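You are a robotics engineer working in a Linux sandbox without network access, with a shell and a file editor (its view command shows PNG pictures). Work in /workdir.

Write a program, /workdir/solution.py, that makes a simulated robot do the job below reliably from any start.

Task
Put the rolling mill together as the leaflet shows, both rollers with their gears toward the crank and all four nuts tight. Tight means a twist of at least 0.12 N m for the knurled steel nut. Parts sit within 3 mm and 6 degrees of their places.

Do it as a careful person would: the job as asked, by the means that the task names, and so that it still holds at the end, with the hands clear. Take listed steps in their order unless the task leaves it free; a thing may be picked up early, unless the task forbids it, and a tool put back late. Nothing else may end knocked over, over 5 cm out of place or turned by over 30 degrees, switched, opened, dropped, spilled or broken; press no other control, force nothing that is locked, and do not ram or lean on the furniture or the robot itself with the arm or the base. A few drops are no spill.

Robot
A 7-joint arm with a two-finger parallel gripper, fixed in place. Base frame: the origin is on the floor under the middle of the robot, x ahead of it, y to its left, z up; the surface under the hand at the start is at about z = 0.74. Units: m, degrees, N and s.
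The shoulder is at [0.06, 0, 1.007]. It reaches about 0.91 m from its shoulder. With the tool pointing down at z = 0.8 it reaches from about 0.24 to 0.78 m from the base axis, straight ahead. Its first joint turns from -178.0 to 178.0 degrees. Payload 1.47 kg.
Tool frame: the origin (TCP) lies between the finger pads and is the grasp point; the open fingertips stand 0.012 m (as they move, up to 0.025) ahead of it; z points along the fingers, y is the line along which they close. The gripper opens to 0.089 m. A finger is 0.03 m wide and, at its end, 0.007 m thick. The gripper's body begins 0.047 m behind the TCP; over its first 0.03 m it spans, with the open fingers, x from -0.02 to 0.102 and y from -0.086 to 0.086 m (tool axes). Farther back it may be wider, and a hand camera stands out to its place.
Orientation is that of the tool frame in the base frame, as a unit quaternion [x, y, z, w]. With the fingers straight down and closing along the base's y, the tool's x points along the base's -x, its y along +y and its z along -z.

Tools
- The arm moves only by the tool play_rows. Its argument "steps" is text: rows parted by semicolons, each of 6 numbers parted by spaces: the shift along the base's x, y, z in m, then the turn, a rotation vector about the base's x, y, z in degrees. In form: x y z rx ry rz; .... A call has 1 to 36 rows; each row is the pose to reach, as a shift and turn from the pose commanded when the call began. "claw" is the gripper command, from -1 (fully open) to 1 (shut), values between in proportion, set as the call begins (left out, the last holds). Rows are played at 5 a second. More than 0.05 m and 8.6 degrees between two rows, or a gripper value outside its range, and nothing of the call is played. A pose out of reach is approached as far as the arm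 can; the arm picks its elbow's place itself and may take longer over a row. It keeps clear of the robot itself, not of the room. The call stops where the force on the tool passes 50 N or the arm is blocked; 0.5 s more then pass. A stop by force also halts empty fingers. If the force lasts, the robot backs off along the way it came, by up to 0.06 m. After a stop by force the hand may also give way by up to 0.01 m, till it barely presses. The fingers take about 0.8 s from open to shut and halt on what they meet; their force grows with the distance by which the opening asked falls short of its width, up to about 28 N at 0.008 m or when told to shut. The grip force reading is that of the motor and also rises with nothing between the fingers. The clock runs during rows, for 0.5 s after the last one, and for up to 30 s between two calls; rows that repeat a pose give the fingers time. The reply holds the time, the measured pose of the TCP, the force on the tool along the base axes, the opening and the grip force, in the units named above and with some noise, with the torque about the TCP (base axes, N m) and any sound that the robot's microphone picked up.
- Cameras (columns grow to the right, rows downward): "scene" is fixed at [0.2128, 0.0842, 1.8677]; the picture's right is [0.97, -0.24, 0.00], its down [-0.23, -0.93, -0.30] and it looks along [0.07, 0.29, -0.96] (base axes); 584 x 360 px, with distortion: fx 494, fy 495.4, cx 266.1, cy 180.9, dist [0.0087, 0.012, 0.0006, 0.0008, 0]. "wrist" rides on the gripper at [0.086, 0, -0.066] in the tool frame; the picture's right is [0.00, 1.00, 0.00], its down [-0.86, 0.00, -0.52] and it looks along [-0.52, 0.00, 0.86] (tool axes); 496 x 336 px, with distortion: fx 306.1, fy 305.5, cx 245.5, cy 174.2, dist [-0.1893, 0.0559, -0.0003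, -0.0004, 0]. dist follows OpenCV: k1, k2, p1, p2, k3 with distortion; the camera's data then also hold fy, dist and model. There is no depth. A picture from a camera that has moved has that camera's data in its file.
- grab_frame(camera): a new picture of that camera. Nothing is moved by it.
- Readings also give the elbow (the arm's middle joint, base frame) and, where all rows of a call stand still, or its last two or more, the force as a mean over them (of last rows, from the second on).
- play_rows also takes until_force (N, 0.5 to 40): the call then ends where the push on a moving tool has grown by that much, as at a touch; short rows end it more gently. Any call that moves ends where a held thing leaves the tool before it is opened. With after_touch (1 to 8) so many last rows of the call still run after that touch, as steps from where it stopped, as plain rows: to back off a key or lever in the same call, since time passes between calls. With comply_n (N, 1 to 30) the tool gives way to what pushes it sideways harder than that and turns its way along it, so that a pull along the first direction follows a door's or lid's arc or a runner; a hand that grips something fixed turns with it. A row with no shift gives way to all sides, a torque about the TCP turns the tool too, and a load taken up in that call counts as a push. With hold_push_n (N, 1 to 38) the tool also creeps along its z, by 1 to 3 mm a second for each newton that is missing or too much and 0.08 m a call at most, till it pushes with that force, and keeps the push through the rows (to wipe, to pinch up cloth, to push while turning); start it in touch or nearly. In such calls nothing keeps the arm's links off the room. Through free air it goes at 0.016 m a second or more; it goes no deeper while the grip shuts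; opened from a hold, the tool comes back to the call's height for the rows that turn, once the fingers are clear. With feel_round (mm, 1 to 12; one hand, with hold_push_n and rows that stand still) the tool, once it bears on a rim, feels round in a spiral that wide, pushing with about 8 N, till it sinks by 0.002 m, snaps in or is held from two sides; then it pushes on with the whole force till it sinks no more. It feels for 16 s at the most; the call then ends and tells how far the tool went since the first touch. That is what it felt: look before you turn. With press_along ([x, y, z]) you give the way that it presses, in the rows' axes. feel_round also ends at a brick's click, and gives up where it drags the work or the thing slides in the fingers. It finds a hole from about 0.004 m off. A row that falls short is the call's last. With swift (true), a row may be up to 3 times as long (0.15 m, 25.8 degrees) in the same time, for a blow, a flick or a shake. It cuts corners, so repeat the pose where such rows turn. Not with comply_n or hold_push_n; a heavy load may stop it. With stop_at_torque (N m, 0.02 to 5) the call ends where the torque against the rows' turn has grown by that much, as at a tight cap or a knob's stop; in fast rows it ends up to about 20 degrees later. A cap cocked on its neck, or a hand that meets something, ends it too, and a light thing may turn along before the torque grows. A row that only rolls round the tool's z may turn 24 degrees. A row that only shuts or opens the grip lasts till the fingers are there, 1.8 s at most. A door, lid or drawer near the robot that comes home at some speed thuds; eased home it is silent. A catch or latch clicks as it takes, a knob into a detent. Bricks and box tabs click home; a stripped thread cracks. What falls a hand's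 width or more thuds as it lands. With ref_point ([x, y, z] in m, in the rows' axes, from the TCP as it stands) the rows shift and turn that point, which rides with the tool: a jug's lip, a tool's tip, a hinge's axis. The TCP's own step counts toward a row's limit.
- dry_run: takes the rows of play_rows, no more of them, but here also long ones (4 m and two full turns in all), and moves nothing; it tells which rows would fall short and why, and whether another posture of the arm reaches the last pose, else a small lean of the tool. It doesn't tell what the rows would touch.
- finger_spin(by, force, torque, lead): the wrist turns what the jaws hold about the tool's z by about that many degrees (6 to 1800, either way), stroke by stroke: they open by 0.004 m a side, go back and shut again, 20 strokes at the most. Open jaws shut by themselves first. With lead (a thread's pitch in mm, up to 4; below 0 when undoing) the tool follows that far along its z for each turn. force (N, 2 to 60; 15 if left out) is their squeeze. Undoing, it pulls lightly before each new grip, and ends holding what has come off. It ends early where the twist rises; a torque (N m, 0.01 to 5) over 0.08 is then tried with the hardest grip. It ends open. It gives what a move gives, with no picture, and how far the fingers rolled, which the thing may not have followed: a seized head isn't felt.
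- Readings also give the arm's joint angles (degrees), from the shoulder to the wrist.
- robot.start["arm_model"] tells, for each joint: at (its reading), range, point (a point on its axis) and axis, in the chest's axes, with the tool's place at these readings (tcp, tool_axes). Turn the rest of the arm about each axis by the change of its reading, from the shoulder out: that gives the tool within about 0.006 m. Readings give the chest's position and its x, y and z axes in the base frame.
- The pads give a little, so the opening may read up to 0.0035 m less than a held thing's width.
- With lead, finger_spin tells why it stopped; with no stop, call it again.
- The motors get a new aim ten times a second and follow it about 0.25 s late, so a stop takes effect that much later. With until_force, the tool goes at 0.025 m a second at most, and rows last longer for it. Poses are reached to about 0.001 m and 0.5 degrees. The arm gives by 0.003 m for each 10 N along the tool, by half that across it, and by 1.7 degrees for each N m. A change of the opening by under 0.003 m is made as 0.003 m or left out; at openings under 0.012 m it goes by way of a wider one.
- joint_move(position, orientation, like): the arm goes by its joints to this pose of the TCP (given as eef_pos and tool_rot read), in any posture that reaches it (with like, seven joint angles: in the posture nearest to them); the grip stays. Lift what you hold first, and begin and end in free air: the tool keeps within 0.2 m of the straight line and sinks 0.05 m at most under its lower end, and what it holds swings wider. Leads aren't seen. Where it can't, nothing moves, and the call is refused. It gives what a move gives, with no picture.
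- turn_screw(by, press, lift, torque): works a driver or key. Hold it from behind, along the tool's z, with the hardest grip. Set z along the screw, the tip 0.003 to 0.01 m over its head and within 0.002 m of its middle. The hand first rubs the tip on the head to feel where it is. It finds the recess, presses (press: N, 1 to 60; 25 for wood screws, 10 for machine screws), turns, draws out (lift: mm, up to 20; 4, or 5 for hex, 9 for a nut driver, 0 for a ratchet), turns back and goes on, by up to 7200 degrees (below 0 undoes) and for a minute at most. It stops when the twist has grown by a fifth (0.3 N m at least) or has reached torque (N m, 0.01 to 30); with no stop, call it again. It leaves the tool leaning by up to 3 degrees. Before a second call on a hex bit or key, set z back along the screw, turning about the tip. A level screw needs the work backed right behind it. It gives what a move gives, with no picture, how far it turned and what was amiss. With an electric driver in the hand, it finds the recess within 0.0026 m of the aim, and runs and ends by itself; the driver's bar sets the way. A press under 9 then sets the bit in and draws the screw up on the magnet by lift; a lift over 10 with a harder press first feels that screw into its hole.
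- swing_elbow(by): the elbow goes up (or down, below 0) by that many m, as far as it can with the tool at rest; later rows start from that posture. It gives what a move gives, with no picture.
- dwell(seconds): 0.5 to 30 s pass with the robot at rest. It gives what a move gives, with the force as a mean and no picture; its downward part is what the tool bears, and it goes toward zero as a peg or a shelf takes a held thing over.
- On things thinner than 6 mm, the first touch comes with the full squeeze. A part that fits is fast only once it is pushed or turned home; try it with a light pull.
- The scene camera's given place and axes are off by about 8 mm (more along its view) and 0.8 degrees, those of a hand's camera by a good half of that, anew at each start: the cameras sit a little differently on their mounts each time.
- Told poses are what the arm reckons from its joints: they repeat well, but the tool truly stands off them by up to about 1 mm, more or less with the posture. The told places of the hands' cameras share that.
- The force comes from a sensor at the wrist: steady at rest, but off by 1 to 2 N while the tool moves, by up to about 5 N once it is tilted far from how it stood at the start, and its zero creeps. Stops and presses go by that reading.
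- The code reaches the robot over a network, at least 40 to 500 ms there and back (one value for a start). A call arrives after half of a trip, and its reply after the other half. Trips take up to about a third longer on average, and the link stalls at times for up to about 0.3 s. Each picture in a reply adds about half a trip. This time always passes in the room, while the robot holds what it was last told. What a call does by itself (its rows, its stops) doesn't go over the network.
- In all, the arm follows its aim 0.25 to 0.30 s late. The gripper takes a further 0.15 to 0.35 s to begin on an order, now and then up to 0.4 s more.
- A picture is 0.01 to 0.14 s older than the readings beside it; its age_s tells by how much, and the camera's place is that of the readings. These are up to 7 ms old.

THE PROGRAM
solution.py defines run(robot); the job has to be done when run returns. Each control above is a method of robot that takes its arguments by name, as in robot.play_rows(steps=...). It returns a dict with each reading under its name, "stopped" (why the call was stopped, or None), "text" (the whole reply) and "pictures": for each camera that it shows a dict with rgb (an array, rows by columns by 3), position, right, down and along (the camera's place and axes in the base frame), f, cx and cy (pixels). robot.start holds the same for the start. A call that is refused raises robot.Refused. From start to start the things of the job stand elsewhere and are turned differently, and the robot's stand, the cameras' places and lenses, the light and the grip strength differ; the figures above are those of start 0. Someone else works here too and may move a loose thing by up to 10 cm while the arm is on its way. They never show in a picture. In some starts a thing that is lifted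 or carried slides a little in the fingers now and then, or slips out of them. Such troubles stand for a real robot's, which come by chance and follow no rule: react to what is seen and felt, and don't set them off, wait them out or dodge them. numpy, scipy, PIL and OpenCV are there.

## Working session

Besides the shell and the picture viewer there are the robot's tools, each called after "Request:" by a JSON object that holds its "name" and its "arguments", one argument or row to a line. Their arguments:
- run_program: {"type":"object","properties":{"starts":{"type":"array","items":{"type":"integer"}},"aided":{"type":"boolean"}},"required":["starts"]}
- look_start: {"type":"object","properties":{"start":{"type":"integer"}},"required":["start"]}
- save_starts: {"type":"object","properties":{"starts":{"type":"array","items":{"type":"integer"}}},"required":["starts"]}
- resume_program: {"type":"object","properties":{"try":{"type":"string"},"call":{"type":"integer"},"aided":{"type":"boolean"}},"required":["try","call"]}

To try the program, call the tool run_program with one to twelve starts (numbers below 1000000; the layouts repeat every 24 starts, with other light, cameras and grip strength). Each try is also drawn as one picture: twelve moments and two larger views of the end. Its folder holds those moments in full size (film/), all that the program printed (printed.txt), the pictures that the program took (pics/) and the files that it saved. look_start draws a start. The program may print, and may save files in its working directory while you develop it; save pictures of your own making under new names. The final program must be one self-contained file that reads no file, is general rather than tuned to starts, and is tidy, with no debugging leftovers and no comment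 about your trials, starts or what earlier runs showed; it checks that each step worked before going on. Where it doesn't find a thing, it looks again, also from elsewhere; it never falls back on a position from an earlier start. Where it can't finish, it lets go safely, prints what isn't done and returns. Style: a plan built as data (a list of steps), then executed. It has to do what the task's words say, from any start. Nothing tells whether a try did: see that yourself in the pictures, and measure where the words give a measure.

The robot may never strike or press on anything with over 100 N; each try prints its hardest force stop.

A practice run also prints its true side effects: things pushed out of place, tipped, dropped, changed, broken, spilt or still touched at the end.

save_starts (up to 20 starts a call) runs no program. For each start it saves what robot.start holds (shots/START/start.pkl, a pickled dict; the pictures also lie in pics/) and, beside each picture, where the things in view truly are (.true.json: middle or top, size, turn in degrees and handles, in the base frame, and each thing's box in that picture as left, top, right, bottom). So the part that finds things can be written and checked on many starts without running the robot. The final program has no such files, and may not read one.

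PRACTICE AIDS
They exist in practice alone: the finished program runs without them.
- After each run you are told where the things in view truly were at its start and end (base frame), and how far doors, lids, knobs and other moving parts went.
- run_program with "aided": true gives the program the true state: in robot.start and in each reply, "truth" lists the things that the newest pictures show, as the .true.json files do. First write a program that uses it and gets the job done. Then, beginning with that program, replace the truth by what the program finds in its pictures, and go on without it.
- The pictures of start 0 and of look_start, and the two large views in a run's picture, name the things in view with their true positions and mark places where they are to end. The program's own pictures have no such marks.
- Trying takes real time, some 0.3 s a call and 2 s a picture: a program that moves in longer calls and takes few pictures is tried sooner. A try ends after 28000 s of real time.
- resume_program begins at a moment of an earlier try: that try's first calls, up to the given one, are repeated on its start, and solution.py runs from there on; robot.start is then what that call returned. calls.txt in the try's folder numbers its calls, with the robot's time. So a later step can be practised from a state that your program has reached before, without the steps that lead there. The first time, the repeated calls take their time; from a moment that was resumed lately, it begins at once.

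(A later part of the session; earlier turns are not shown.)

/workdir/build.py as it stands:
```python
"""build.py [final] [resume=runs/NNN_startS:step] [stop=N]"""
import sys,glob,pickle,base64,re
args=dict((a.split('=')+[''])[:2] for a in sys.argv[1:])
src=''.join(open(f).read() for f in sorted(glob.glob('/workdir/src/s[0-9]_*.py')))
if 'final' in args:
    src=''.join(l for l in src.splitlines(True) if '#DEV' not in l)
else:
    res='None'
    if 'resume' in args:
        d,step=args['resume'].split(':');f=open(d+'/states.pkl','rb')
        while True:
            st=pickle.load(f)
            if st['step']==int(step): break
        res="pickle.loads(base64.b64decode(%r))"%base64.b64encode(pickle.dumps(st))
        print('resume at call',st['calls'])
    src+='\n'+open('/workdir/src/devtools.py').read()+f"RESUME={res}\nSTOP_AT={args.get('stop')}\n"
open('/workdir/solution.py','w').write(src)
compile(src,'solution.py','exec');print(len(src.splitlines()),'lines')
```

```bash
cd /workdir && cat src/s5_arm.py src/s6_grasp.py
```

```text
# ----------------------------------------------------------------------------- the arm

class Setback(Exception):
    """Something didn't work; it may be tried again."""


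class Linkage:
    """The arm's kinematics, with its third joint kept at zero."""

    def __init__(self, start):
        model = start['arm_model']
        chest = pose_of(1000 * np.array(start['chest position']), np.array(start['chest axes']).T)
        self.told = np.array(model['at'])
        self.limits = np.array(model['range']) + (7, -7)
        self.limits[3], self.limits[5, 0] = (43, 160), 12
        self.points = carry(chest, 1000 * np.array(model['point']))
        self.axes = np.array(model['axis']) @ chest[:3, :3].T
        self.axes /= norm(self.axes, axis=1, keepdims=True)
        self.tool = chest @ pose_of(1000 * np.array(model['tcp']), Rotation.from_matrix(np.array(model['tool_axes']).T).as_matrix())
        self.shoulder = self.points[1]

    def forward(self, angles):
        """The tool's pose, and a point and the axis of each joint."""
        pose, points, axes = np.eye(4), [], []
        for point, axis, angle in zip(self.points, self.axes, angles - self.told):
            points.append(carry(pose, point))
            axes.append(pose[:3, :3] @ axis)
            step = turn(axis, angle)
            step[:3, 3] = point - step[:3, :3] @ point
            pose = pose @ step
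        return pose @ self.tool, np.array(points), np.array(axes)

    def solve(self, target):
        """Joint angles that reach the pose with room to spare, or None."""
        wrist = carry(target, -250 * Z) - self.shoulder
        if norm(wrist) > 730:
            return None
        angles = np.array([heading(wrist), 20, 0, 90, 0, 70, 0])
        angles[6] = heading(self.forward(angles)[0][:3, :3].T @ target[:3, 0])
        for _ in range(25):
            pose, points, axes = self.forward(angles)
            error = np.r_[target[:3, 3] - pose[:3, 3], 5 * rotation_vector(target @ inv(pose))]
            if norm(error) < 0.2:
                angles = (angles + 180) % 360 - 180
                return angles if ((angles > self.limits[:, 0]) & (angles < self.limits[:, 1])).all() else None
            slopes = np.r_[np.radians(np.cross(axes, pose[:3, 3] - points)).T, 5 * axes.T] * (np.arange(7) != 2)
            change = slopes.T @ np.linalg.solve(slopes @ slopes.T + 0.02 * np.eye(6), error)
            angles = angles + change * min(1, 25 / abs(change).max())
        return None


class Arm:
    """Moves the tool and the jaws, and takes the wrist camera's pictures.

    `pose` is where the tool is; `aim`, from which rows count, is where it was told to be.
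    """

    def __init__(self, robot):
        self.robot = robot
        self.linkage = Linkage(robot.start)
        self.read(robot.start)
        self.mount = inv(self.pose) @ camera_pose(robot.start['pictures']['wrist'])
        self.mounts, self.correction, self.wood = [], np.eye(4), None

    def read(self, reply):
        self.reply = reply
        self.pose = self.aim = pose_of(1000 * np.array(reply['eef_pos']), Rotation.from_quat(reply['tool_rot']).as_matrix())
        self.angles = np.array(reply['joint angles'])
        self.width = 1000 * reply['width']
        self.force = np.array(reply.get('mean force', reply['wrist_force']))

    def play(self, poses, **options):
        """Plays one row for each pose. Tells whether all were played."""
        start = self.aim
        rows = [np.r_[(pose - start)[:3, 3] / 1000, rotation_vector(pose @ inv(start))] for pose in poses]
        self.read(self.robot.play_rows(steps=';'.join(' '.join(f'{x:.5f}' for x in row) for row in rows), **options))
        if "on the row's line" in (self.reply['stopped'] or ''):
            line = between([start] + poses, 0.1)
            self.aim = min(line, key=lambda pose: norm((pose - self.pose)[:3, 3]))
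        elif not self.reply['stopped'] and 'out of reach' not in self.reply['text']:
            self.aim = poses[-1]
            return True
        return False

    def follow(self, path, step, **options):
        """Goes through the poses, `step` mm to a row at most. Tells whether it got to the last."""
        poses = between([self.aim, *path], step)
        return all(self.play(poses[k:k + 35] + poses[k:k + 35][-1:], **options) for k in range(0, len(poses), 35))

    def go(self, *path, step=20):
        if not self.follow(path, step):
            raise Setback('the arm was stopped: ' + (self.reply['stopped'] or 'out of reach'))

    def touches(self, pose, force, step):
        """Moves toward a pose till the push has grown by that force. Tells whether it did."""
        return not self.follow([pose], step, until_force=force)

    def swing(self, pose, angles):
        """Goes to a pose by the joints, in the posture nearest to those angles."""
        self.read(self.robot.joint_move(position=(pose[:3, 3] / 1000).tolist(), like=angles.tolist(),
                                        orientation=Rotation.from_matrix(pose[:3, :3]).as_quat().tolist()))
        if self.reply['stopped']:
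            raise Setback('the arm was stopped: ' + self.reply['stopped'])
        self.aim = pose

    def set_jaws(self, opening):
        self.play([self.aim], claw=1 - opening / 44.5)

    def look(self):
        picture = self.robot.grab_frame(camera='wrist')['pictures']['wrist']
        view = View(picture, self.correction, self.wood)
        self.mounts.append(inv(self.pose) @ view.told)
        mounts = np.array(self.mounts)
        self.mount = pose_of(np.median(mounts[:, :3, 3], axis=0), Rotation.from_matrix(mounts[:, :3, :3]).mean().as_matrix())
        self.pose = view.told @ inv(self.mount)
        view.hand = jaws(round(self.width)), self.pose
        view.raw = picture  #DEV
        return view


# ---------------------------------------------------------------------- choosing a grasp

SAFE_HEIGHT = 168


@dataclass(eq=False)
class Grasp:
    """The tool's pose in a part's frame, and the jaws' width when shut and when open."""
    tool: np.ndarray
    width: float
    opening: float
    cost: float
    rough: bool

    @property
    def hand(self):
        return WRIST + jaws(self.opening)


@dataclass(eq=False)
class Stance:
    """Where the tool takes or leaves a part; it comes down from `hover` by way of `via`, and goes back so."""
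    part: np.ndarray
    tool: np.ndarray
    via: np.ndarray
    hover: np.ndarray
    cost: float


class Space:
    """The surfaces of things, to keep clear of."""

    def __init__(self, things):
        points = np.vstack([carry(pose, solid.cloud) for shape, pose in things for solid in shape])
        self.tree = cKDTree(points, leafsize=32, balanced_tree=False, compact_nodes=False)

    def clearance(self, shape, pose, enough=5):
        least, back = enough, inv(pose)
        middles = carry(pose, np.array([solid.frame[:3, 3] for solid in shape]))
        for solid, middle in zip(shape, middles):
            near = self.tree.query_ball_point(middle, solid.radius + least, return_sorted=False)
            if near:
                least = min(least, solid.distance(carry(back, self.tree.data[near])).min())
            if least < 0:
                break
        return least


@functools.cache
def surface_of(kind):
    return Space([(kind.shape, np.eye(4))])


@functools.cache
def grasps_of(kind):
    """All sound ways to hold a kind of part: from any side, deep or shallow, on or off its middle."""
    grasps = []
    for rank, grip in enumerate(kind.grips):
        patch = Box(*zip(grip.low, grip.high))
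        points, tip = patch.skin(1), fingertip(grip.width)
        facing = pose_of(patch.frame[:3, 3], Rotation.align_vectors([grip.axis], [Y])[0].as_matrix())
        opening = min(grip.width + max(8, 0.3 * grip.width), 88)
        for angle, aside, deep in itertools.product(range(0, 360, 15), (0, -5, 5, -11, 11, -17, 17, -25, 25), (-8, -3, 0, 2, 4, 6, 9, 12)):
            tool = facing @ turn(Y, angle) @ shift(aside, 0, deep - tip)
            held = carry(inv(tool), points)[:, ::2] - (0, tip)
            held = held[(abs(held[:, 0]) < 14.5) & (held[:, 1] < -0.5) & (held[:, 1] > -32)]
            if len(held) == 0 or norm(np.ptp(held, axis=0)) < 4.5 or held[:, 1].min() > -4:
                continue
            lever = norm(carry(inv(tool), kind.middle)[::2] - (0, tip) - held.mean(0))
            cost = 12 / norm(np.ptp(held, axis=0)) + 8 / -held[:, 1].min() + (lever / 18) ** 2 + abs(aside) / 25
            cost += 1.5 * bool(rank) + 4 * grip.rough
            if surface_of(kind).clearance(WRIST + jaws(opening), tool @ shift(0, 0, tip - fingertip(opening))) > 1:
                grasps += [Grasp(tool, grip.width, opening, cost, grip.rough),
                           Grasp(tool, grip.width, grip.width + 4.5, cost + 2, grip.rough)]
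    return grasps


@functools.cache
def hand_corners(width, opening):
    points = hull_of(jaws(width) + jaws(opening) + WRIST, np.eye(4))
    return points[ConvexHull(points).vertices]


class Site:
    """A place where a part is taken from or put; it tells how the arm can hold the part there.

    Its role is 'source', 'stop' (on the table, on the way) or 'seat' (on the mill).
    """

    def __init__(self, role, kind, pose, space, level, linkage):
        self.role, self.kind, self.space, self.level, self.linkage = role, kind, space, level, linkage
        self.poses = np.array([pose @ turn(Z, angle) for angle in range(0, 360, kind.symmetry)])
        self.guesses, self.stance = functools.cache(self.guesses), functools.cache(self.stance)

    def guesses(self, grasp):
        """A least cost for each of the part's like poses, from the tool's lean and heading alone."""
        tools = self.poses @ grasp.tool
        lean = np.degrees(np.arccos(np.clip(-tools[:, 2, 2], -1, 1)))
        outward = (tools[:, :2, 3] - self.linkage.shoulder[:2]) / norm(tools[0, :2, 3] - self.linkage.shoulder[:2])
        lowest = (tools[:, 2, :3] @ hand_corners(grasp.width, grasp.opening).T).min(1) + tools[:, 2, 3]
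        costs = (lean / 35) ** 2 + 8 * tools[:, 2, 1] ** 2 + 0.3 * (1 - (tools[:, :2, 0] * outward).sum(1))
        allowed = (lean < 92) & (lowest > self.level + 1.4) & (not (grasp.rough and self.role == 'seat'))
        return np.where(allowed, costs, np.inf)

    def stance(self, grasp):
        """The best stance for a grasp, or None."""
        best, guesses = None, self.guesses(grasp)
        for k in np.argsort(guesses):
            if guesses[k] >= (best.cost - 0.1 if best else np.inf):
                break
            stance = self.try_stance(grasp, self.poses[k], guesses[k])
            if stance and (not best or stance.cost < best.cost):
                best = stance
        return best

    def try_stance(self, grasp, part, cost):
        for drop in range(0, 28, 3) if self.role == 'seat' and self.kind.slides else (0,):
            tool = shift(0, 0, drop) @ part @ grasp.tool
            room = self.space.clearance(grasp.hand, tool)
            if room > (1.5 if self.role == 'seat' else 0.8):
                break
        else:
            return None
        angles = self.posture(tool)
        if angles is None:
            return None
        cost += drop / 12 + max(abs(angles[6]) - 140, 0) / 30 + max(30 - angles[5], 0) / 20
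        rise = self.level + SAFE_HEIGHT - min(hull_of(grasp.hand, tool)[:, 2].min(), hull_of(self.kind.shape, part)[:, 2].min() + drop)
        ways = [min(60, rise) * Z]
        if self.role == 'source':
            level_x = np.cross(tool[:3, 1], Z)
            ways += [-length * tool[:3, 2] + 5 * Z for length in (55, 110)]
            ways += [length * level_x + 8 * Z for length in (-30, 30, -60, 60)]
        for rank, way in enumerate(ways):
            via, hover = shift(way), shift(way[:2], rise)
            steps = between([np.eye(4), via], 8) + between([via, hover], 15)
            least = self.room_along(grasp, part, tool, steps)
            if least > 0.8 and self.posture(via @ tool) is not None and self.posture(hover @ tool) is not None:
                return Stance(part, tool, via @ tool, hover @ tool, cost + 3 * max(1 - min(room, least) / 4, 0) + min(rank, 1))
        return None

    def posture(self, tool):
        """Joint angles for a pose, or None where there are none or the forearm would come too near to something."""
        angles = self.linkage.solve(tool)
        if angles is None:
            return None
        joints = self.linkage.forward(angles)[1]
        forearm = np.linspace(joints[3], joints[5], 8)
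        return angles if min(*self.space.tree.query(forearm, distance_upper_bound=76)[0], forearm[-1, 2] - self.level) > 75 else None

    def room_along(self, grasp, part, tool, steps):
        """The least room that the hand has on its way out; none if the part itself would catch."""
        least = np.inf
        snug = min(self.space.clearance(self.kind.shape, shift(0, 0, 8) @ part) - 0.5, 1)
        for step in steps:
            least = min(least, self.space.clearance(grasp.hand, step @ tool))
            if least < 0.8 or surface_of(self.kind).clearance(jaws(grasp.opening), grasp.tool @ inv(tool) @ step @ tool, 1) < 0.5:
                return 0
            if self.role == 'source' and self.space.clearance(self.kind.shape, step @ part, 2) < snug:
                return 0
        return least


def transfer(source, target, limit):
    """The cheapest grasp, under a limit, that suits both sites: (cost, grasp), or None."""
    grasps = grasps_of(source.kind)
    bounds = [grasp.cost + source.guesses(grasp).min() + target.guesses(grasp).min() for grasp in grasps]
    best = None
    for k in np.argsort(bounds):
        if bounds[k] >= limit - 0.3:
            break
        if source.stance(grasps[k]) and target.stance(grasps[k]):
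            cost = grasps[k].cost + source.stance(grasps[k]).cost + target.stance(grasps[k]).cost
            if cost < limit:
                best, limit = (cost, grasps[k]), cost
    return best


def cheapest(source, targets, limit):
    """Of targets given with their onward costs, the best to go to: (whole cost, target, grasp), or None."""
    moves = [(onward + found[0], target, found[1]) for onward, target in targets if (found := transfer(source, target, limit))]
    return min(moves, key=lambda move: move[0], default=None)
```

```bash
cd /workdir && cat src/s7_fitter.py src/s8_plan.py src/devtools.py
```

```text
# ------------------------------------------------------------------------ looking round

MILL_VIEWS = [(135, 260, 0), (90, 200, 0), (90, 260, 31), (30, 260, 0), (-30, 260, 0), (-90, 260, 31), (-90, 200, 0), (-135, 260, 0)]
BENCH_VIEWS = [(0, -130), (210, -130), (420, -130), (420, 110), (210, 110), (0, 110), (-210, 110), (-420, 110), (-420, -130), (-210, -130)]
TABLE_GUESS = 740


def waypoints(corners, step):
    """Joint angles along straight lines from corner to corner, the first left out."""
    return [a + (b - a) * t for a, b in itertools.pairwise(corners)
            for t in np.linspace(0, 1, int(np.ceil((abs(b - a) / step).max())) + 1)[1:]]


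def spot_mill(view):
    """The mill's pose as a single view shows it, or None."""
    masked = view.blind | grown(view.silhouette(*view.hand), 12)
    best = LIKELY, None
    for play, area, middle in blobs(view, 'green', masked)[:3]:
        spot = shift(view.on_level(middle, TABLE_GUESS + BASE_TOP) - BASE_TOP * Z)
        if 0.55 < area / max(view.silhouette(MILL_BASE, spot).sum(), 1) < 2:
            found = match(view, {'green': MILL_BASE}, [spot @ turn(Z, yaw) for yaw in range(0, 360, 6)], play, masked)
            best = max(best, found, key=lambda pair: pair[0])
    log('spot_mill', best[0])  #DEV
    return best[1]


class Scout:
    """Carries the hand from place to place over the bench, and finds what lies there."""

    def __init__(self, robot):
        self.robot, self.arm = robot, Arm(robot)
        self.bench, self.load, self.centres = None, None, []

    def space(self, but=None):
        return Space(self.bench.things(but) + [(TRAY, self.bench.mill)])

    def room(self, space, tool):
        """How far the hand, with its load, would be from the things, and how high over the table."""
        pieces = [(jaws(89) + WRIST, tool)] + ([(self.load.kind.shape, tool @ self.load.pose)] if self.load else [])
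        return (min(space.clearance(*piece, 20) for piece in pieces),
                min(hull_of(*piece)[:, 2].min() for piece in pieces) - self.bench.level)

    def travel(self, goal, opening=None):
        """Swings the tool to a pose by its joints, drawn up as far as the mill and the leaflet need."""
        linkage, space = self.arm.linkage, Space(self.bench.fixtures)
        start, end = self.arm.angles, linkage.solve(goal)
        if end is None:
            raise Setback('a pose is out of reach')
        needed = np.minimum(self.room(space, linkage.forward(start)[0]), self.room(space, goal)).clip(max=(20, SAFE_HEIGHT)) - 3
        for raised in (0, 3, 6, 10, 15, 22, 30):
            lift = raised * np.array([0, -1, 0, 0, 0, 1, 0])
            corners = [start, start + lift, end + lift, end]
            if all((self.room(space, linkage.forward(angles)[0]) >= needed).all() for angles in waypoints(corners, 4)):
                if opening and abs(opening - self.arm.width) > 1:
                    self.arm.set_jaws(opening)
                for angles in waypoints(corners, np.array([40] * 6 + [360]))[:-1]:
                    self.arm.swing(linkage.forward(angles)[0], angles)
                self.arm.swing(goal, end)
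                log('travel', raised, 'J', self.arm.angles, 'dJ %.0f' % abs(self.arm.angles - end).max(), 'err', show(inv(goal) @ self.arm.pose), quiet=True)  #DEV
                return
        raise Setback('there is no clear way for the hand')

    def look_at(self, point, ways):
        """A view of the point in the first feasible way (heading, distance, tilt of the tool), or None."""
        space = Space(self.bench.fixtures)
        for yaw, distance, tilt in ways:
            axes = turn(Z, yaw) @ turn(Y, -tilt) @ turn(X, 180)
            camera = axes @ self.arm.mount
            tool = shift(point - distance * camera[:3, 2] - camera[:3, 3]) @ axes
            if self.arm.linkage.solve(tool) is not None and (np.array(self.room(space, tool)) > (15, SAFE_HEIGHT - 3)).all():
                self.travel(tool, 89)
                return self.arm.look()
        return None

    def look_down(self, point, distance, yaw=None):
        """A view of the point from as straight above as the arm can get."""
        outward = heading(point - self.arm.linkage.shoulder)
        yaws = [outward if yaw is None else yaw, outward, outward + 60, outward - 60]
        return self.look_at(point, [(yaw, distance, tilt) for tilt in (31, 40, 20, 50, 10, 60, 70) for yaw in yaws])

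    def find_mill(self):
        """Finds the mill, first roughly and then from all round, which also tells how the wrist camera sits."""
        arm, home = self.arm, self.arm.angles
        for swing in (0, -30, 30, -60, 60):
            if swing:
                angles = home + swing * np.eye(7)[0]
                arm.swing(arm.linkage.forward(angles)[0], angles)
            mill = spot_mill(View(self.robot.grab_frame(camera='scene')['pictures']['scene']))
            mill = spot_mill(arm.look()) if mill is None else mill
            if mill is not None:
                self.bench = Bench(mill)
                view = self.look_down(mill[:3, 3], 360)
                mill = view and spot_mill(view)
                if mill is not None:
                    break
        else:
            raise Setback('the mill is not to be seen')
        arm.wood = wood_colour(view.rgb)
        self.bench = Bench(fit(view, MILL, mill, 'xyc', (8, 5, 3), colour='green')[0])
        mill = self.bench.mill
        views = [self.look_at(carry(mill, np.array([10, 0, 200 - distance / 2])), [(heading(mill[:3, 1]) + yaw, distance, tilt)])
                 for yaw, distance, tilt in MILL_VIEWS]
        self.views = [view for view in views if view]
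        (mill,), _ = calibrate(self.views, [(MILL_BASE, mill)], (30, 20, 12, 8), 'green')
        (mill,), share = calibrate(self.views, [(MILL, mill)], (6, 4, 3, 2, 1.5))
        self.bench, arm.correction = Bench(mill), inv(self.views[0].told) @ self.views[0].pose
        log('mill', show(mill), 'share %.2f' % share, 'views', len(self.views), 'mount', show(arm.correction))  #DEV
        if share < 0.4:
            raise Setback('the pictures of the mill do not agree')

    def sweep(self, offset=(0, 0)):
        points = [carry(self.bench.mill, np.r_[np.add(place, offset), 0]) for place in BENCH_VIEWS]
        views = [self.look_down(point, 330, heading(self.bench.mill[:3, 1])) for point in points]
        return [view for view in views if view]

    def survey(self):
        """Finds the leaflet and the parts, and makes the mill's pose finer with the help of their edges."""
        views = self.sweep()
        for final in (False, True):
            if not self.bench.find_leaflet(views):
                raise Setback('the leaflet is not to be seen')
            for view in views + self.views:
                self.bench.update(view)
            if not final:
                crisp = [part.thing for part in self.bench.loose if part.kind in (TALL_BEARING, LOW_BEARING, CAP, BRIDGE)]
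                poses, share = calibrate(views + self.views, [(MILL, self.bench.mill)] + crisp, (3, 2, 1.5, 1.5))
                self.bench, self.arm.correction = Bench(poses[0]), inv(views[0].told) @ views[0].pose
        log('mill', show(self.bench.mill), 'share %.2f' % share, 'views', len(views), 'mount', show(self.arm.correction))  #DEV
        log('parts', [sum(part.kind is kind for part in self.bench.loose) for kind in KINDS])  #DEV


# ------------------------------------------------------------------------ fitting parts

FAIR_COST = 12.5
SEARCH = np.vstack([circle(0, 2), circle(0.4, 5), circle(0.9, 7), circle(1.6, 10)])


class Fitter(Scout):
    """Takes parts from the table and fits them. Its load is a part with its pose in the tool's frame."""

    def candidates(self, kind):
        """The loose parts of a kind, each freshly seen; sweeps the bench again when they run out."""
        bench, tried = self.bench, []
        for offset in (None, (0, 0), (-100, 60)):
            for view in self.sweep(offset) if offset else []:
                bench.update(view)
            for _ in range(8):
                parts = [part for part in bench.loose if part.kind is kind and all(norm(part.middle - point) > 6 for point in tried)]
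                if not parts:
                    break
                point = min(parts, key=lambda part: norm(part.middle - bench.mill[:3, 3]) - 300 * part.score).middle
                view = self.look_down(point, 290)
                if view:
                    bench.update(view)
                tried.append(point)
                yield from [part for part in bench.loose if part.kind is kind and norm(part.middle - point) < 6]

    def free_spot(self, space):
        """The place on the table that best combines room round it with easy reach."""
        spots = carry(self.bench.mill, np.array(list(itertools.product(range(-400, 451, 15), range(-185, 101, 15), [0]))))
        room = space.tree.query(spots)[0]
        reach = norm((spots - self.arm.linkage.shoulder)[:, :2], axis=1)
        return spots[(np.minimum(room, 100) - abs(reach - 470) / 5).argmax()]

    def stops(self, kind, space):
        """Sites for each way in which a part can rest on a free spot."""
        spot, sites = self.free_spot(space), []
        for rest in kind.rests:
            part = Part(kind, shift(spot - carry(rest, kind.middle) * (1, 1, 0)) @ rest)
            sites += [Site('stop', kind, part.turned(yaw), space, self.bench.level, self.arm.linkage) for yaw in range(0, part.period, 45)]
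        return sites

    def next_move(self, part, place):
        """The source, target and grasp that bring a part to its place, or to a stop on the way; or None."""
        space = self.space(but=part)
        source = Site('source', part.kind, part.pose, space, self.bench.level, self.arm.linkage)
        frontier = [(0, Site('seat', part.kind, place, space, self.bench.level, self.arm.linkage))]
        stops, targets = self.stops(part.kind, space), []
        for _ in range(3):
            if move := cheapest(source, frontier, FAIR_COST):
                return source, *move[1:]
            targets += frontier
            onward = {stop: cheapest(stop, frontier, FAIR_COST) for stop in stops}
            frontier = [(move[0], stop) for stop, move in onward.items() if move]
            stops = [stop for stop in stops if not onward[stop]]
        move = cheapest(source, targets + frontier, 3 * FAIR_COST)
        return move and (source, *move[1:])

    def take(self, part, stance, grasp):
        """Grips a part, measures how it sits in the jaws and lifts it."""
        arm, bench, kind = self.arm, self.bench, part.kind
        self.travel(stance.hover, grasp.opening)
        if arm.touches(stance.via, 10, 5):
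            raise Setback(f'something is in the way to the {kind.name}')
        view = arm.look()
        masked = covered(view, bench.things(but=part))
        moved = np.eye(4)
        if agreement(view, kind.patches, part.pose, masked)[1] > 0.6:
            seen = bench.settle(view, part, masked, play=12)
            log(' low look', seen.middle - part.middle, 'score %.2f' % seen.score, quiet=True)  #DEV
            picture(view, 'low', [seen.thing])  #DEV
            if seen.score < 0.3 or norm(seen.middle - part.middle) > 6:
                raise Setback(f'the {kind.name} is not where it was')
            moved = seen.pose @ inv(part.pose)
        tool = moved @ stance.tool
        near = between([tool, stance.via], 14)[0]
        if arm.touches(near, 8, 5) or arm.touches(tool, 5, 2.5) and norm((arm.pose - tool)[:3, 3]) > 2:
            raise Setback(f'something is in the way of the {kind.name}')
        arm.set_jaws(0)
        arm.play([arm.aim])
        if not -4.5 - 9 * grasp.rough < arm.width - grasp.width < 1.5 + 6 * grasp.rough:
            raise Setback(f'the jaws did not get the {kind.name}')
        view = arm.look()
        across = turn(Z, heading(arm.pose[:3, 1]))
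        pose = arm.pose @ shift(0, np.median(self.centres or 0), 0) @ inv(grasp.tool)
        pose[2, 3] = stance.part[2, 3]
        crisp = kind in (TALL_BEARING, LOW_BEARING, CAP) and grasp.width < 30
        pose, share = fit(view, kind.shape, pose, 'xy' if crisp else 'y', (6, 4, 3, 2, 1.5), across, kind.colour, [view.hand])
        if crisp:
            self.centres.append((inv(arm.pose) @ pose @ grasp.tool)[1, 3])
        log(' gripped w %.1f' % arm.width, 'F', arm.force, 'in hand', show(inv(arm.pose) @ pose @ grasp.tool)[:3], 'share %.2f' % share, 'free', show(inv(arm.pose) @ fit(view, kind.shape, pose, 'xyc' if part.period > 90 else 'xy', (2, 1.5), across, kind.colour, [view.hand])[0] @ grasp.tool)[[0, 1, 5]], quiet=True)  #DEV
        picture(view, 'grip', [(kind.shape, pose)])  #DEV
        self.load = Part(kind, inv(arm.pose) @ pose)
        self.gripped = self.seen_in_hand(view)[0] @ inv(self.load.pose)
        bench.loose.remove(part)
        arm.go(shift(0, 0, 4) @ arm.aim, near, step=4)
        arm.go(stance.via, stance.hover)

    def seen_in_hand(self, view):
        """The load's pose in the tool's frame as a view shows it, and the share of its edges found."""
        kind, tool = self.load.kind, self.arm.pose
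        pose, share = fit(view, kind.shape, tool @ self.load.pose, 'xzb', (4, 3, 2, 1.5), tool, None, [view.hand])
        return inv(tool) @ pose, share

    def lower(self, seat, entry):
        """Lets the load down over its guide, met at `entry` mm above the seat, feeling its way."""
        arm, offsets, offset, lowest = self.arm, iter(SEARCH), 0 * Z, np.inf
        arm.go(shift(0, 0, entry + 12) @ seat, shift(0, 0, entry + 2.5) @ seat, step=8)
        while True:
            height = (arm.aim - seat)[2, 3]
            depth, force, step = (4, 8, 4) if 8 < height < entry - 16 else (max(entry - 18 if height > 8 else 0, 3) - 5, 5, 1.5)
            touched = arm.touches(shift(offset + depth * Z) @ seat, force, step)
            height = (arm.pose - seat)[2, 3]
            log('  lower', 'touch' if touched else 'free', 'h %.1f' % height, 'entry %.0f' % entry, 'F', arm.force, 'aim', offset[:2], 'off', (arm.pose - seat)[:2, 3], quiet=True)  #DEV
            if height < 1.5:
                return
            if touched:
                if height < lowest - 3:
                    offsets, lowest = iter(SEARCH), height
                offset = next(offsets, None)
                if offset is None:
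                    raise Setback(f'the {self.load.kind.name} does not go down to its seat')
                arm.go(shift(offset + (height + 2) * Z) @ seat)

    def put(self, stance, grasp, entry):
        """Sets the load down where the stance tells, lets go and goes up."""
        arm, bench, kind = self.arm, self.bench, self.load.kind
        place = shift(0, 0, (stance.tool @ inv(grasp.tool) - stance.part)[2, 3]) @ stance.part
        self.travel(stance.hover)
        view = arm.look()
        seen, share = self.seen_in_hand(view)
        slid = inv(self.gripped) @ seen @ inv(self.load.pose)
        log(' over: w %.1f' % arm.width, 'slid', (carry(slid @ self.load.pose, kind.middle) - self.load.middle), 'turn %.1f' % show(slid)[4], 'share %.2f' % share, quiet=True)  #DEV
        mill, share = fit(view, MILL, bench.mill, 'xy', (3, 2, 1.5), others=[view.hand, (kind.shape, arm.pose @ self.load.pose)] + [part.thing for part in bench.fitted])
        log(' mill seen', (mill - bench.mill)[:2, 3], 'share %.2f' % share, quiet=True)  #DEV
        picture(view, 'over', [(kind.shape, arm.pose @ self.load.pose), (MILL, bench.mill)])  #DEV
        if share > 0.4 and norm(mill - bench.mill) < 1.5:
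            place = mill @ inv(bench.mill) @ place
        seat = place @ inv(self.load.pose)
        self.lower(seat, entry - (place - stance.part)[2, 3])
        arm.set_jaws(grasp.opening)
        self.load = None
        arm.go(shift(0, 0, 15) @ arm.aim, step=5)
        arm.go(shift(0, 0, (stance.hover - arm.aim)[2, 3]) @ arm.aim, step=25)

    def fit_part(self, kind, place, entry):
        """Brings a part to its place on the mill; it meets its guide with its origin at the height `entry`."""
        bench = self.bench
        for _ in range(4):
            for part in self.candidates(kind):
                move = self.next_move(part, bench.mill @ place)
                if move:
                    break
            else:
                raise Setback(f'there is no {kind.name} that the hand can take')
            source, target, grasp = move
            log(kind.name, 'at', carry(inv(bench.mill), part.middle).round(), 'direct' if target.role == 'seat' else 'RELOCATE', 'w%d/%d' % (grasp.width, grasp.opening), 'lean %.0f/%.0f' % tuple(angle_between(-site.stance(grasp).tool[:3, 2], Z) for site in (source, target)), quiet=True)  #DEV
            self.take(part, source.stance(grasp), grasp)
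            stance = target.stance(grasp)
            self.put(stance, grasp, entry - place[2, 3] if target.role == 'seat' else 5)
            if target.role == 'seat':
                bench.fitted.append(Part(kind, bench.mill @ place))
                view = self.arm.look()  #DEV
                picture(view, 'done', [bench.fitted[-1].thing])  #DEV
                return
            bench.loose.append(Part(kind, stance.part))
        raise Setback(f'the {kind.name} could not be turned to suit its place')

    def tighten(self):
        """Spins down the nut that was fitted last, till the twist rises."""
        arm, nut = self.arm, self.bench.fitted[-1]
        outward = heading(nut.middle - arm.linkage.shoulder)
        tool = shift(carry(nut.pose, (NUT_LENGTH - 12 + fingertip(21)) * Z)) @ turn(Z, outward) @ turn(X, 180)
        self.travel(shift(0, 0, 40) @ tool, 32)
        arm.go(shift(0, 0, 16) @ tool)
        if arm.touches(tool, 5, 2):
            raise Setback('the jaws do not get round the nut')
        for _ in range(4):
            arm.read(self.robot.finger_spin(by=1800, force=15, torque=NUT_TWIST, lead=NUT_PITCH))
            log('  spin', arm.reply['fingers rolled'], 'dz %.1f' % (arm.pose - tool)[2, 3], arm.reply['text'].split('\n')[-1], quiet=True)  #DEV
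            if 'rose to the torque' in arm.reply['text']:
                break
        else:
            raise Setback('the nut does not get tight')
        nut.pose[2, 3] = self.bench.level + BRIDGE_TOP
        arm.go(shift(0, 0, 45) @ arm.aim, step=10)

    def recover(self):
        """Lets go and gets the hand back up."""
        arm = self.arm
        arm.set_jaws(min(arm.width + 8, 89))
        self.load = None
        arm.follow([shift(0, 0, max(SAFE_HEIGHT - self.room(self.space(), arm.pose)[1], 0)) @ arm.aim], 15)


# ----------------------------------------------------------------------------- the plan

SIDES = (-45, 45)
ATTEMPTS = 4

PLAN = [
    ('find the mill', Fitter.find_mill),
    ('find the parts', Fitter.survey),
    *[('fit a tall bearing', Fitter.fit_part, TALL_BEARING, shift(x, 0, BASE_TOP), POST_TOP) for x in SIDES],
    ('lay in the lower roller', Fitter.fit_part, ROLLER, shift(0, 0, 50) @ LYING, 68),
    *[('fit a spring', Fitter.fit_part, SPRING, shift(x, y, 50), POST_TOP) for x, y in POSTS],
    *[('fit a low bearing', Fitter.fit_part, LOW_BEARING, shift(x, 0, 70), POST_TOP) for x in SIDES],
    ('lay in the upper roller', Fitter.fit_part, ROLLER, shift(0, 0, 86) @ LYING, 104),
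    *[('fit a bearing cap', Fitter.fit_part, CAP, shift(x, 0, 86), POST_TOP) for x in SIDES],
    ('fit the bridge', Fitter.fit_part, BRIDGE, shift(0, 0, 104), POST_TOP),
    *[step for x, y in POSTS for step in (('set a nut on its post', Fitter.fit_part, NUT, shift(x, y, 125), POST_TOP),
                                          ('tighten that nut', Fitter.tighten))],
    *[('fit a small gear', Fitter.fit_part, SMALL_GEAR, shift(x, 0, BRIDGE_TOP), 142) for x in SIDES],
    ('fit the large gear', Fitter.fit_part, LARGE_GEAR, shift(0, 0, BRIDGE_TOP), 128),
]


def run(robot):
    robot = dev_robot(robot)  #DEV
    fitter = Fitter(robot)
    for number, (name, action, *details) in enumerate(PLAN):
        if dev_step(fitter, number, name):  #DEV
            continue  #DEV
        for _ in range(ATTEMPTS):
            try:
                action(fitter, *details)
                break
            except (Setback, robot.Refused) as setback:
                print(f'Trying to {name}: {setback}.')
                fitter.recover()
        else:
            print('Not done:', '; '.join(step[0] for step in PLAN[number:]) + '.')
            return
    print('The rolling mill is together.')
import pickle, base64, time, os
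np.set_printoptions(precision=2, suppress=True, linewidth=200)
_T0 = time.time(); _STEP = [0, 0]; _LOG = []
def log(*a, quiet=False):
    line = ' '.join(str(x) for x in a)
    with open('log.txt', 'a') as f: f.write(line + '\n')
    if not quiet: print(line)
def show(T): return np.r_[T[:3, 3], rotation_vector(T)]
def picture(view, tag, items):
    _STEP[1] += 1
    name = 'dbg_%02d_%03d_%s' % (_STEP[0], _STEP[1], tag)
    log('   pic', name, quiet=True)
    with open('views.pkl', 'ab') as f:
        pickle.dump((name, {**view.raw, 'rgb': cv2.imencode('.png', np.asarray(view.raw['rgb']))[1]}, view.pose, view.hand[1], _F[0].arm.width, _F[0].arm.wood, [([i for i, k in enumerate(KINDS) if k.shape is sh], T) for sh, T in items], _dump(_F[0])), f)
def _part(p): return p and (KINDS.index(p.kind), p.pose, p.score, p.sharpness)
def _unpart(t): return t and Part(KINDS[t[0]], *t[1:])
def _dump(f):
    b = f.bench
    return dict(mill=b.mill, sheet=b.fixtures[1][1] if len(b.fixtures) > 1 else None, loose=[_part(p) for p in b.loose], fitted=[_part(p) for p in b.fitted],
                load=_part(f.load), centres=getattr(f, 'centres', None), mounts=f.arm.mounts, mount=f.arm.mount, correction=f.arm.correction, wood=f.arm.wood)
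def _restore(f, d):
    f.bench = b = Bench(d['mill'])
    if d['sheet'] is not None: b.fixtures += [(SHEET, d['sheet']), (SHEET_FOOT, d['sheet'] @ turn(X, SHEET_LEAN))]
    b.loose = [_unpart(t) for t in d['loose']]; b.fitted = [_unpart(t) for t in d['fitted']]; f.load = _unpart(d['load'])
    f.centres = list(d.get('centres') or [])
    f.arm.mounts, f.arm.mount, f.arm.correction, f.arm.wood = list(d['mounts']), d['mount'], d['correction'], d['wood']
_F = [None]; _CALLS = [0]
class _Counting:
    def __init__(self, robot): self._r = robot; self.Refused = robot.Refused; self.start = robot.start
    def __getattr__(self, name):
        fn = getattr(self._r, name)
        def call(**k):
            _CALLS[0] += 1
            r = fn(**k)
            if r.get('stopped') and 'as much as was asked' not in r['stopped'] or 'sound' in r.get('text', ''): log('      !', _CALLS[0], name, r.get('stopped'), [l for l in r['text'].split('\n') if 'sound' in l], quiet=True)
            return r
        return call
def dev_robot(robot):
    robot = _Counting(robot)
    if RESUME:
        robot.start = {**RESUME['start'], **{k: v for k, v in robot._r.play_rows(steps='0 0 0 0 0 0').items() if k != 'pictures'}}
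        _CALLS[0] = RESUME['calls'] + 1
    return robot
def dev_step(f, number, name):
    _F[0] = f; _STEP[0] = number
    if RESUME and number < RESUME['step']: return True
    if RESUME and number == RESUME['step']: _restore(f, RESUME['state'])
    if STOP_AT is not None and number >= STOP_AT: return True
    log('== step', number, name, 'call', _CALLS[0], 'clock', f.arm.reply['clock'], 'real %.0f' % (time.time() - _T0), quiet=True)
    if f.bench:
        start = {k: v for k, v in f.robot.start.items() if k in ('arm_model', 'chest position', 'chest axes')}
        start['pictures'] = {'wrist': {k: v for k, v in f.robot.start['pictures']['wrist'].items() if k != 'rgb'}}
        with open('states.pkl', 'ab') as o: pickle.dump(dict(step=number, calls=_CALLS[0], state=_dump(f), start=start), o)
    return False
```

```bash
cd /workdir && python build.py && ls runs | tail -5
```

```text
1415 lines
009_start0
010_start0
011_start0
012_start0
013_start0
```

Request:
{"name": "run_program", "arguments": {
  "starts": [1,2,3,4]
}}

```text
start 1: the program ran to its end; ended at 1713 s after 751 calls; force stops 0; side effects: none; picture: runs/014_start1/film.png
truly, at the start (base frame, m): tall bronze bearing middle [0.126, 0.39, 0.753], turned 24.0 degrees; low brass bearing middle [0.304, 0.303, 0.748], turned -53.0 degrees; dark bearing cap middle [0.088, 0.501, 0.749], turned 2.0 degrees; tall bronze bearing middle [0.419, 0.479, 0.753], turned 37.0 degrees; low brass bearing middle [0.505, 0.495, 0.748], turned -140.0 degrees; dark bearing cap middle [0.189, 0.441, 0.749], turned -177.0 degrees; steel roller middle [0.696, 0.096, 0.765], turned 43.0 degrees; steel roller middle [0.749, 0.148, 0.765], turned 43.0 degrees; red spring middle [0.384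, 0.353, 0.75], turned 39.0 degrees; red spring middle [0.302, 0.377, 0.75], turned 140.0 degrees; red spring middle [0.437, 0.389, 0.75], turned 102.0 degrees; red spring middle [0.221, 0.31, 0.75], turned -44.0 degrees; green top bridge middle [0.385, 0.162, 0.752], turned -132.0 degrees; small brass gear middle [0.627, 0.339, 0.752], turned -64.0 degrees; small brass gear middle [0.511, 0.195, 0.752], turned 172.0 degrees; large gear with handle middle [0.52, 0.047, 0.766], turned -180.0 degrees
truly, at the end (base frame, m): tall bronze bearing middle [0.518, 0.285, 0.778], turned -45.0 degrees; dark bearing cap middle [0.517, 0.285, 0.836], turned -45.0 degrees; tall bronze bearing middle [0.454, 0.348, 0.778], turned -45.0 degrees; low brass bearing middle [0.454, 0.349, 0.819], turned 135.0 degrees; steel roller middle [0.49, 0.313, 0.791], turned 47.0 degrees; steel roller middle [0.489, 0.314, 0.827], turned -138.0 degrees; green top bridge middle [0.486, 0.317, 0.857], turned 135.0 degrees; small brass gear middle [0.627, 0.339, 0.752], turned -64.0 degrees; small brass gear middle [0.511, 0.195, 0.752], turned 172.0 degrees; large gear with handle middle [0.52, 0.047, 0.766], turned -180.0 degrees; knurled steel nut middle [0.539, 0.306, 0.871], turned 132.0 degrees; knurled steel nut middle [0.683, 0.32, 0.75], turned -126.0 degrees; knurled steel nut middle [0.475, 0.369, 0.871], turned 121.0 degrees; knurled steel nut middle [0.433, 0.327, 0.871], turned 45.0 degrees; white gift box middle [0.047, 0.62, 0.759], turned -42.0 degrees; yellow gift box middle [0.106, 0.679, 0.759], turned -44.0 degrees
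spot_mill 0.8699696660041809
spot_mill 0.8081015348434448
mill [486.05 316.44 739.64   0.     0.   -45.04] share 0.92 views 8 mount [-1.26 -0.35  1.02 -0.36 -0.1   0.09]
mill [485.98 316.45 739.39   0.     0.   -44.98] share 0.88 views 10 mount [-1.21 -0.25  1.05 -0.33 -0.1   0.02]
parts [2, 1, 1, 2, 2, 2, 2, 4, 4]
Trying to set a nut on its post: there is no nut that the hand can take.
Trying to set a nut on its post: there is no nut that the hand can take.
Trying to set a nut on its post: there is no nut that the hand can take.
Trying to set a nut on its post: there is no nut that the hand can take.
Not done: set a nut on its post; tighten that nut; fit a small gear; fit a small gear; fit the large gear.

start 2: the program ran to its end; ended at 1945 s after 693 calls; force stops 0; side effects: none; picture: runs/014_start2/film.png
truly, at the start (base frame, m): tall bronze bearing middle [0.438, 0.517, 0.753], turned -163.0 degrees; low brass bearing middle [0.207, 0.512, 0.748], turned -39.0 degrees; dark bearing cap middle [0.243, 0.374, 0.749], turned -4.0 degrees; tall bronze bearing middle [0.508, 0.445, 0.753], turned -97.0 degrees; low brass bearing middle [0.394, 0.424, 0.748], turned 23.0 degrees; dark bearing cap middle [0.354, 0.629, 0.749], turned -22.0 degrees; steel roller middle [0.696, 0.096, 0.765], turned 43.0 degrees; steel roller middle [0.749, 0.148, 0.765], turned 43.0 degrees; red spring middle [0.269, 0.504, 0.75], turned -168.0 degrees; red spring middle [0.354, 0.359, 0.75], turned 71.0 degrees; red spring middle [0.34, 0.47, 0.75], turned -158.0 degrees; red spring middle [0.618, 0.339, 0.75], turned 76.0 degrees; green top bridge middle [0.364, 0.176, 0.752], turned -32.0 degrees; small brass gear middle [0.873, 0.281, 0.752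], turned 131.0 degrees; small brass gear middle [0.591, 0.266, 0.752], turned -14.0 degrees; large gear with handle middle [0.513, 0.105, 0.766], turned -161.0 degrees
truly, at the end (base frame, m): tall bronze bearing middle [0.518, 0.285, 0.778], turned 134.0 degrees; low brass bearing middle [0.518, 0.285, 0.819], turned -45.0 degrees; dark bearing cap middle [0.454, 0.349, 0.836], turned -45.0 degrees; tall bronze bearing middle [0.454, 0.349, 0.778], turned -45.0 degrees; low brass bearing middle [0.455, 0.348, 0.819], turned -45.0 degrees; dark bearing cap middle [0.518, 0.284, 0.836], turned -45.0 degrees; steel roller middle [0.49, 0.313, 0.827], turned -138.0 degrees; steel roller middle [0.49, 0.312, 0.791], turned -136.0 degrees; red spring middle [0.496, 0.263, 0.801], turned -179.0 degrees; red spring middle [0.432, 0.327, 0.801], turned 175.0 degrees; red spring middle [0.475, 0.37, 0.801], turned 15.0 degrees; green top bridge middle [0.486, 0.316, 0.857], turned -46.0 degrees; small brass gear middle [0.518, 0.284, 0.869], turned 161.0 degrees; small brass gear middle [0.455, 0.349, 0.869], turned 90.0 degrees; large gear with handle middle [0.486, 0.316, 0.883], turned 136.0 degrees; knurled steel nut middle [0.496, 0.263, 0.871], turned 29.0 degrees
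spot_mill 0.880821943283081
spot_mill 0.7568736672401428
mill [486.1  315.89 738.96   0.     0.   -45.22] share 0.90 views 8 mount [-4.13 -1.23  6.66 -0.38  0.26  0.08]
mill [486.09 315.86 739.08   0.     0.   -44.98] share 0.87 views 10 mount [-4.29 -0.9   6.33 -0.33  0.3  -0.16]
parts [2, 1, 1, 2, 2, 2, 2, 4, 4]
Trying to set a nut on its post: the nut is not where it was.
Trying to set a nut on its post: the nut is not where it was.
The rolling mill is together.

start 3: the program ran to its end; ended at 1867 s after 664 calls; force stops 0; side effects: none; picture: runs/014_start3/film.png
truly, at the start (base frame, m): tall bronze bearing middle [0.536, 0.261, 0.753], turned -119.0 degrees; low brass bearing middle [0.509, 0.149, 0.748], turned 79.0 degrees; dark bearing cap middle [0.603, 0.145, 0.749], turned -147.0 degrees; tall bronze bearing middle [0.433, 0.286, 0.753], turned -143.0 degrees; low brass bearing middle [0.365, 0.21, 0.748], turned -175.0 degrees; dark bearing cap middle [0.407, 0.116, 0.749], turned -96.0 degrees; steel roller middle [0.51, -0.375, 0.765], turned -2.0 degrees; steel roller middle [0.584, -0.375, 0.765], turned -2.0 degrees; red spring middle [0.653, 0.057, 0.75], turned 1.0 degrees; red spring middle [0.428, 0.168, 0.75], turned 14.0 degrees; red spring middle [0.545, 0.012, 0.75], turned -118.0 degrees; red spring middle [0.539, 0.094, 0.75], turned 38.0 degrees; green top bridge middle [0.404, -0.003, 0.752], turned -64.0 degrees; small brass gear middle [0.417, -0.355, 0.752], turned -143.0 degrees; small brass gear middle [0.464, -0.22, 0.752], turned 23.0 degrees; large gear with handle middle [0.342, -0.187, 0.766], turned -126.0 degrees
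truly, at the end (base frame, m): tall bronze bearing middle [0.516, -0.025, 0.778], turned -89.0 degrees; low brass bearing middle [0.517, -0.025, 0.819], turned 90.0 degrees; dark bearing cap middle [0.517, -0.115, 0.836], turned -90.0 degrees; tall bronze bearing middle [0.517, -0.115, 0.778], turned 90.0 degrees; low brass bearing middle [0.517, -0.115, 0.819], turned 90.0 degrees; dark bearing cap middle [0.517, -0.025, 0.836], turned -90.0 degrees; steel roller middle [0.517, -0.075, 0.827], turned 177.0 degrees; steel roller middle [0.516, -0.075, 0.791], turned 179.0 degrees; green top bridge middle [0.517, -0.07, 0.857], turned -90.0 degrees; small brass gear middle [0.517, -0.115, 0.869], turned -97.0 degrees; small brass gear middle [0.517, -0.024, 0.869], turned 53.0 degrees; large gear with handle middle [0.516, -0.07, 0.883], turned 91.0 degrees; knurled steel nut middle [0.547, -0.025, 0.871], turned 45.0 degrees; knurled steel nut middle [0.487, -0.025, 0.871], turned 7.0 degrees; knurled steel nut middle [0.487, -0.115, 0.871], turned -166.0 degrees; knurled steel nut middle [0.547, -0.115, 0.871], turned -164.0 degrees
spot_mill 0.5
spot_mill 0.5080133676528931
spot_mill 0.8902890682220459
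mill [515.86 -68.76 739.11   0.     0.   -89.98] share 0.89 views 8 mount [-4.33 -1.11 -0.49 -0.46  0.18 -0.29]
mill [515.83 -68.73 739.36  -0.    -0.   -90.  ] share 0.88 views 10 mount [-4.29 -0.7  -0.28 -0.39  0.17 -0.26]
parts [2, 1, 1, 2, 2, 2, 2, 4, 4]
Trying to fit a spring: the jaws did not get the spring.
Trying to fit a spring: something is in the way of the spring.
The rolling mill is together.

start 4: the program ran to its end; ended at 564 s after 341 calls; force stops 0; side effects: none; picture: runs/014_start4/film.png
truly, at the start (base frame, m): tall bronze bearing middle [0.612, 0.177, 0.753], turned -178.0 degrees; low brass bearing middle [0.449, 0.212, 0.748], turned -32.0 degrees; dark bearing cap middle [0.308, 0.252, 0.749], turned -87.0 degrees; tall bronze bearing middle [0.489, 0.04, 0.753], turned -63.0 degrees; low brass bearing middle [0.607, 0.101, 0.748], turned 87.0 degrees; dark bearing cap middle [0.613, -0.065, 0.749], turned 36.0 degrees; steel roller middle [0.51, -0.425, 0.765], turned -2.0 degrees; steel roller middle [0.584, -0.425, 0.765], turned -2.0 degrees; red spring middle [0.419, 0.107, 0.75], turned 177.0 degrees; red spring middle [0.306, 0.054, 0.75], turned -22.0 degrees; red spring middle [0.531, -0.032, 0.75], turned 82.0 degrees; red spring middle [0.427, -0.079, 0.75], turned -116.0 degrees; green top bridge middle [0.355, -0.074, 0.752], turned -91.0 degrees; small brass gear middle [0.376, -0.458, 0.752], turned -161.0 degrees; small brass gear middle [0.353, -0.223, 0.752], turned 41.0 degrees; large gear with handle middle [0.521, -0.255, 0.766], turned 78.0 degrees
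truly, at the end (base frame, m): tall bronze bearing middle [0.517, -0.165, 0.778], turned 90.0 degrees; low brass bearing middle [0.449, 0.212, 0.748], turned -32.0 degrees; dark bearing cap middle [0.308, 0.252, 0.749], turned -87.0 degrees; tall bronze bearing middle [0.516, -0.075, 0.778], turned -90.0 degrees; low brass bearing middle [0.607, 0.101, 0.748], turned 87.0 degrees; dark bearing cap middle [0.613, -0.065, 0.749], turned 36.0 degrees; steel roller middle [0.535, -0.122, 0.831], turned -145.0 degrees; steel roller middle [0.517, -0.128, 0.802], turned -86.0 degrees; red spring middle [0.419, 0.107, 0.75], turned 177.0 degrees; red spring middle [0.306, 0.054, 0.75], turned -22.0 degrees; red spring middle [0.531, -0.032, 0.75], turned 82.0 degrees; red spring middle [0.427, -0.079, 0.75], turned -116.0 degrees; green top bridge middle [0.355, -0.074, 0.752], turned -91.0 degrees; small brass gear middle [0.376, -0.458, 0.752], turned -161.0 degrees; small brass gear middle [0.353, -0.223, 0.752], turned 41.0 degrees; large gear with handle middle [0.521, -0.255, 0.766], turned 78.0 degrees
spot_mill 0.927214503288269
spot_mill 0.9206385016441345
mill [ 517.16 -119.55  740.3    -0.     -0.    -90.15] share 0.91 views 8 mount [-0.32  2.8  -5.68  0.41  0.31  0.16]
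mill [ 517.11 -119.47  740.08   -0.     -0.    -90.03] share 0.88 views 10 mount [-0.28  2.83 -5.54  0.42  0.31  0.05]
parts [2, 1, 1, 2, 2, 2, 2, 4, 4]
Trying to lay in the lower roller: the roller does not go down to its seat.
Trying to lay in the lower roller: the roller does not go down to its seat.
Trying to lay in the lower roller: there is no roller that the hand can take.
Trying to lay in the lower roller: there is no roller that the hand can take.
Not done: lay in the lower roller; fit a spring; fit a spring; fit a spring; fit a spring; fit a low bearing; fit a low bearing; lay in the upper roller; fit a bearing cap; fit a bearing cap; fit the bridge; set a nut on its post; tighten that nut; set a nut on its post; tighten that nut; set a nut on its post; tighten that nut; set a nut on its post; tighten that nut; fit a small gear; fit a small gear; fit the large gear.
```

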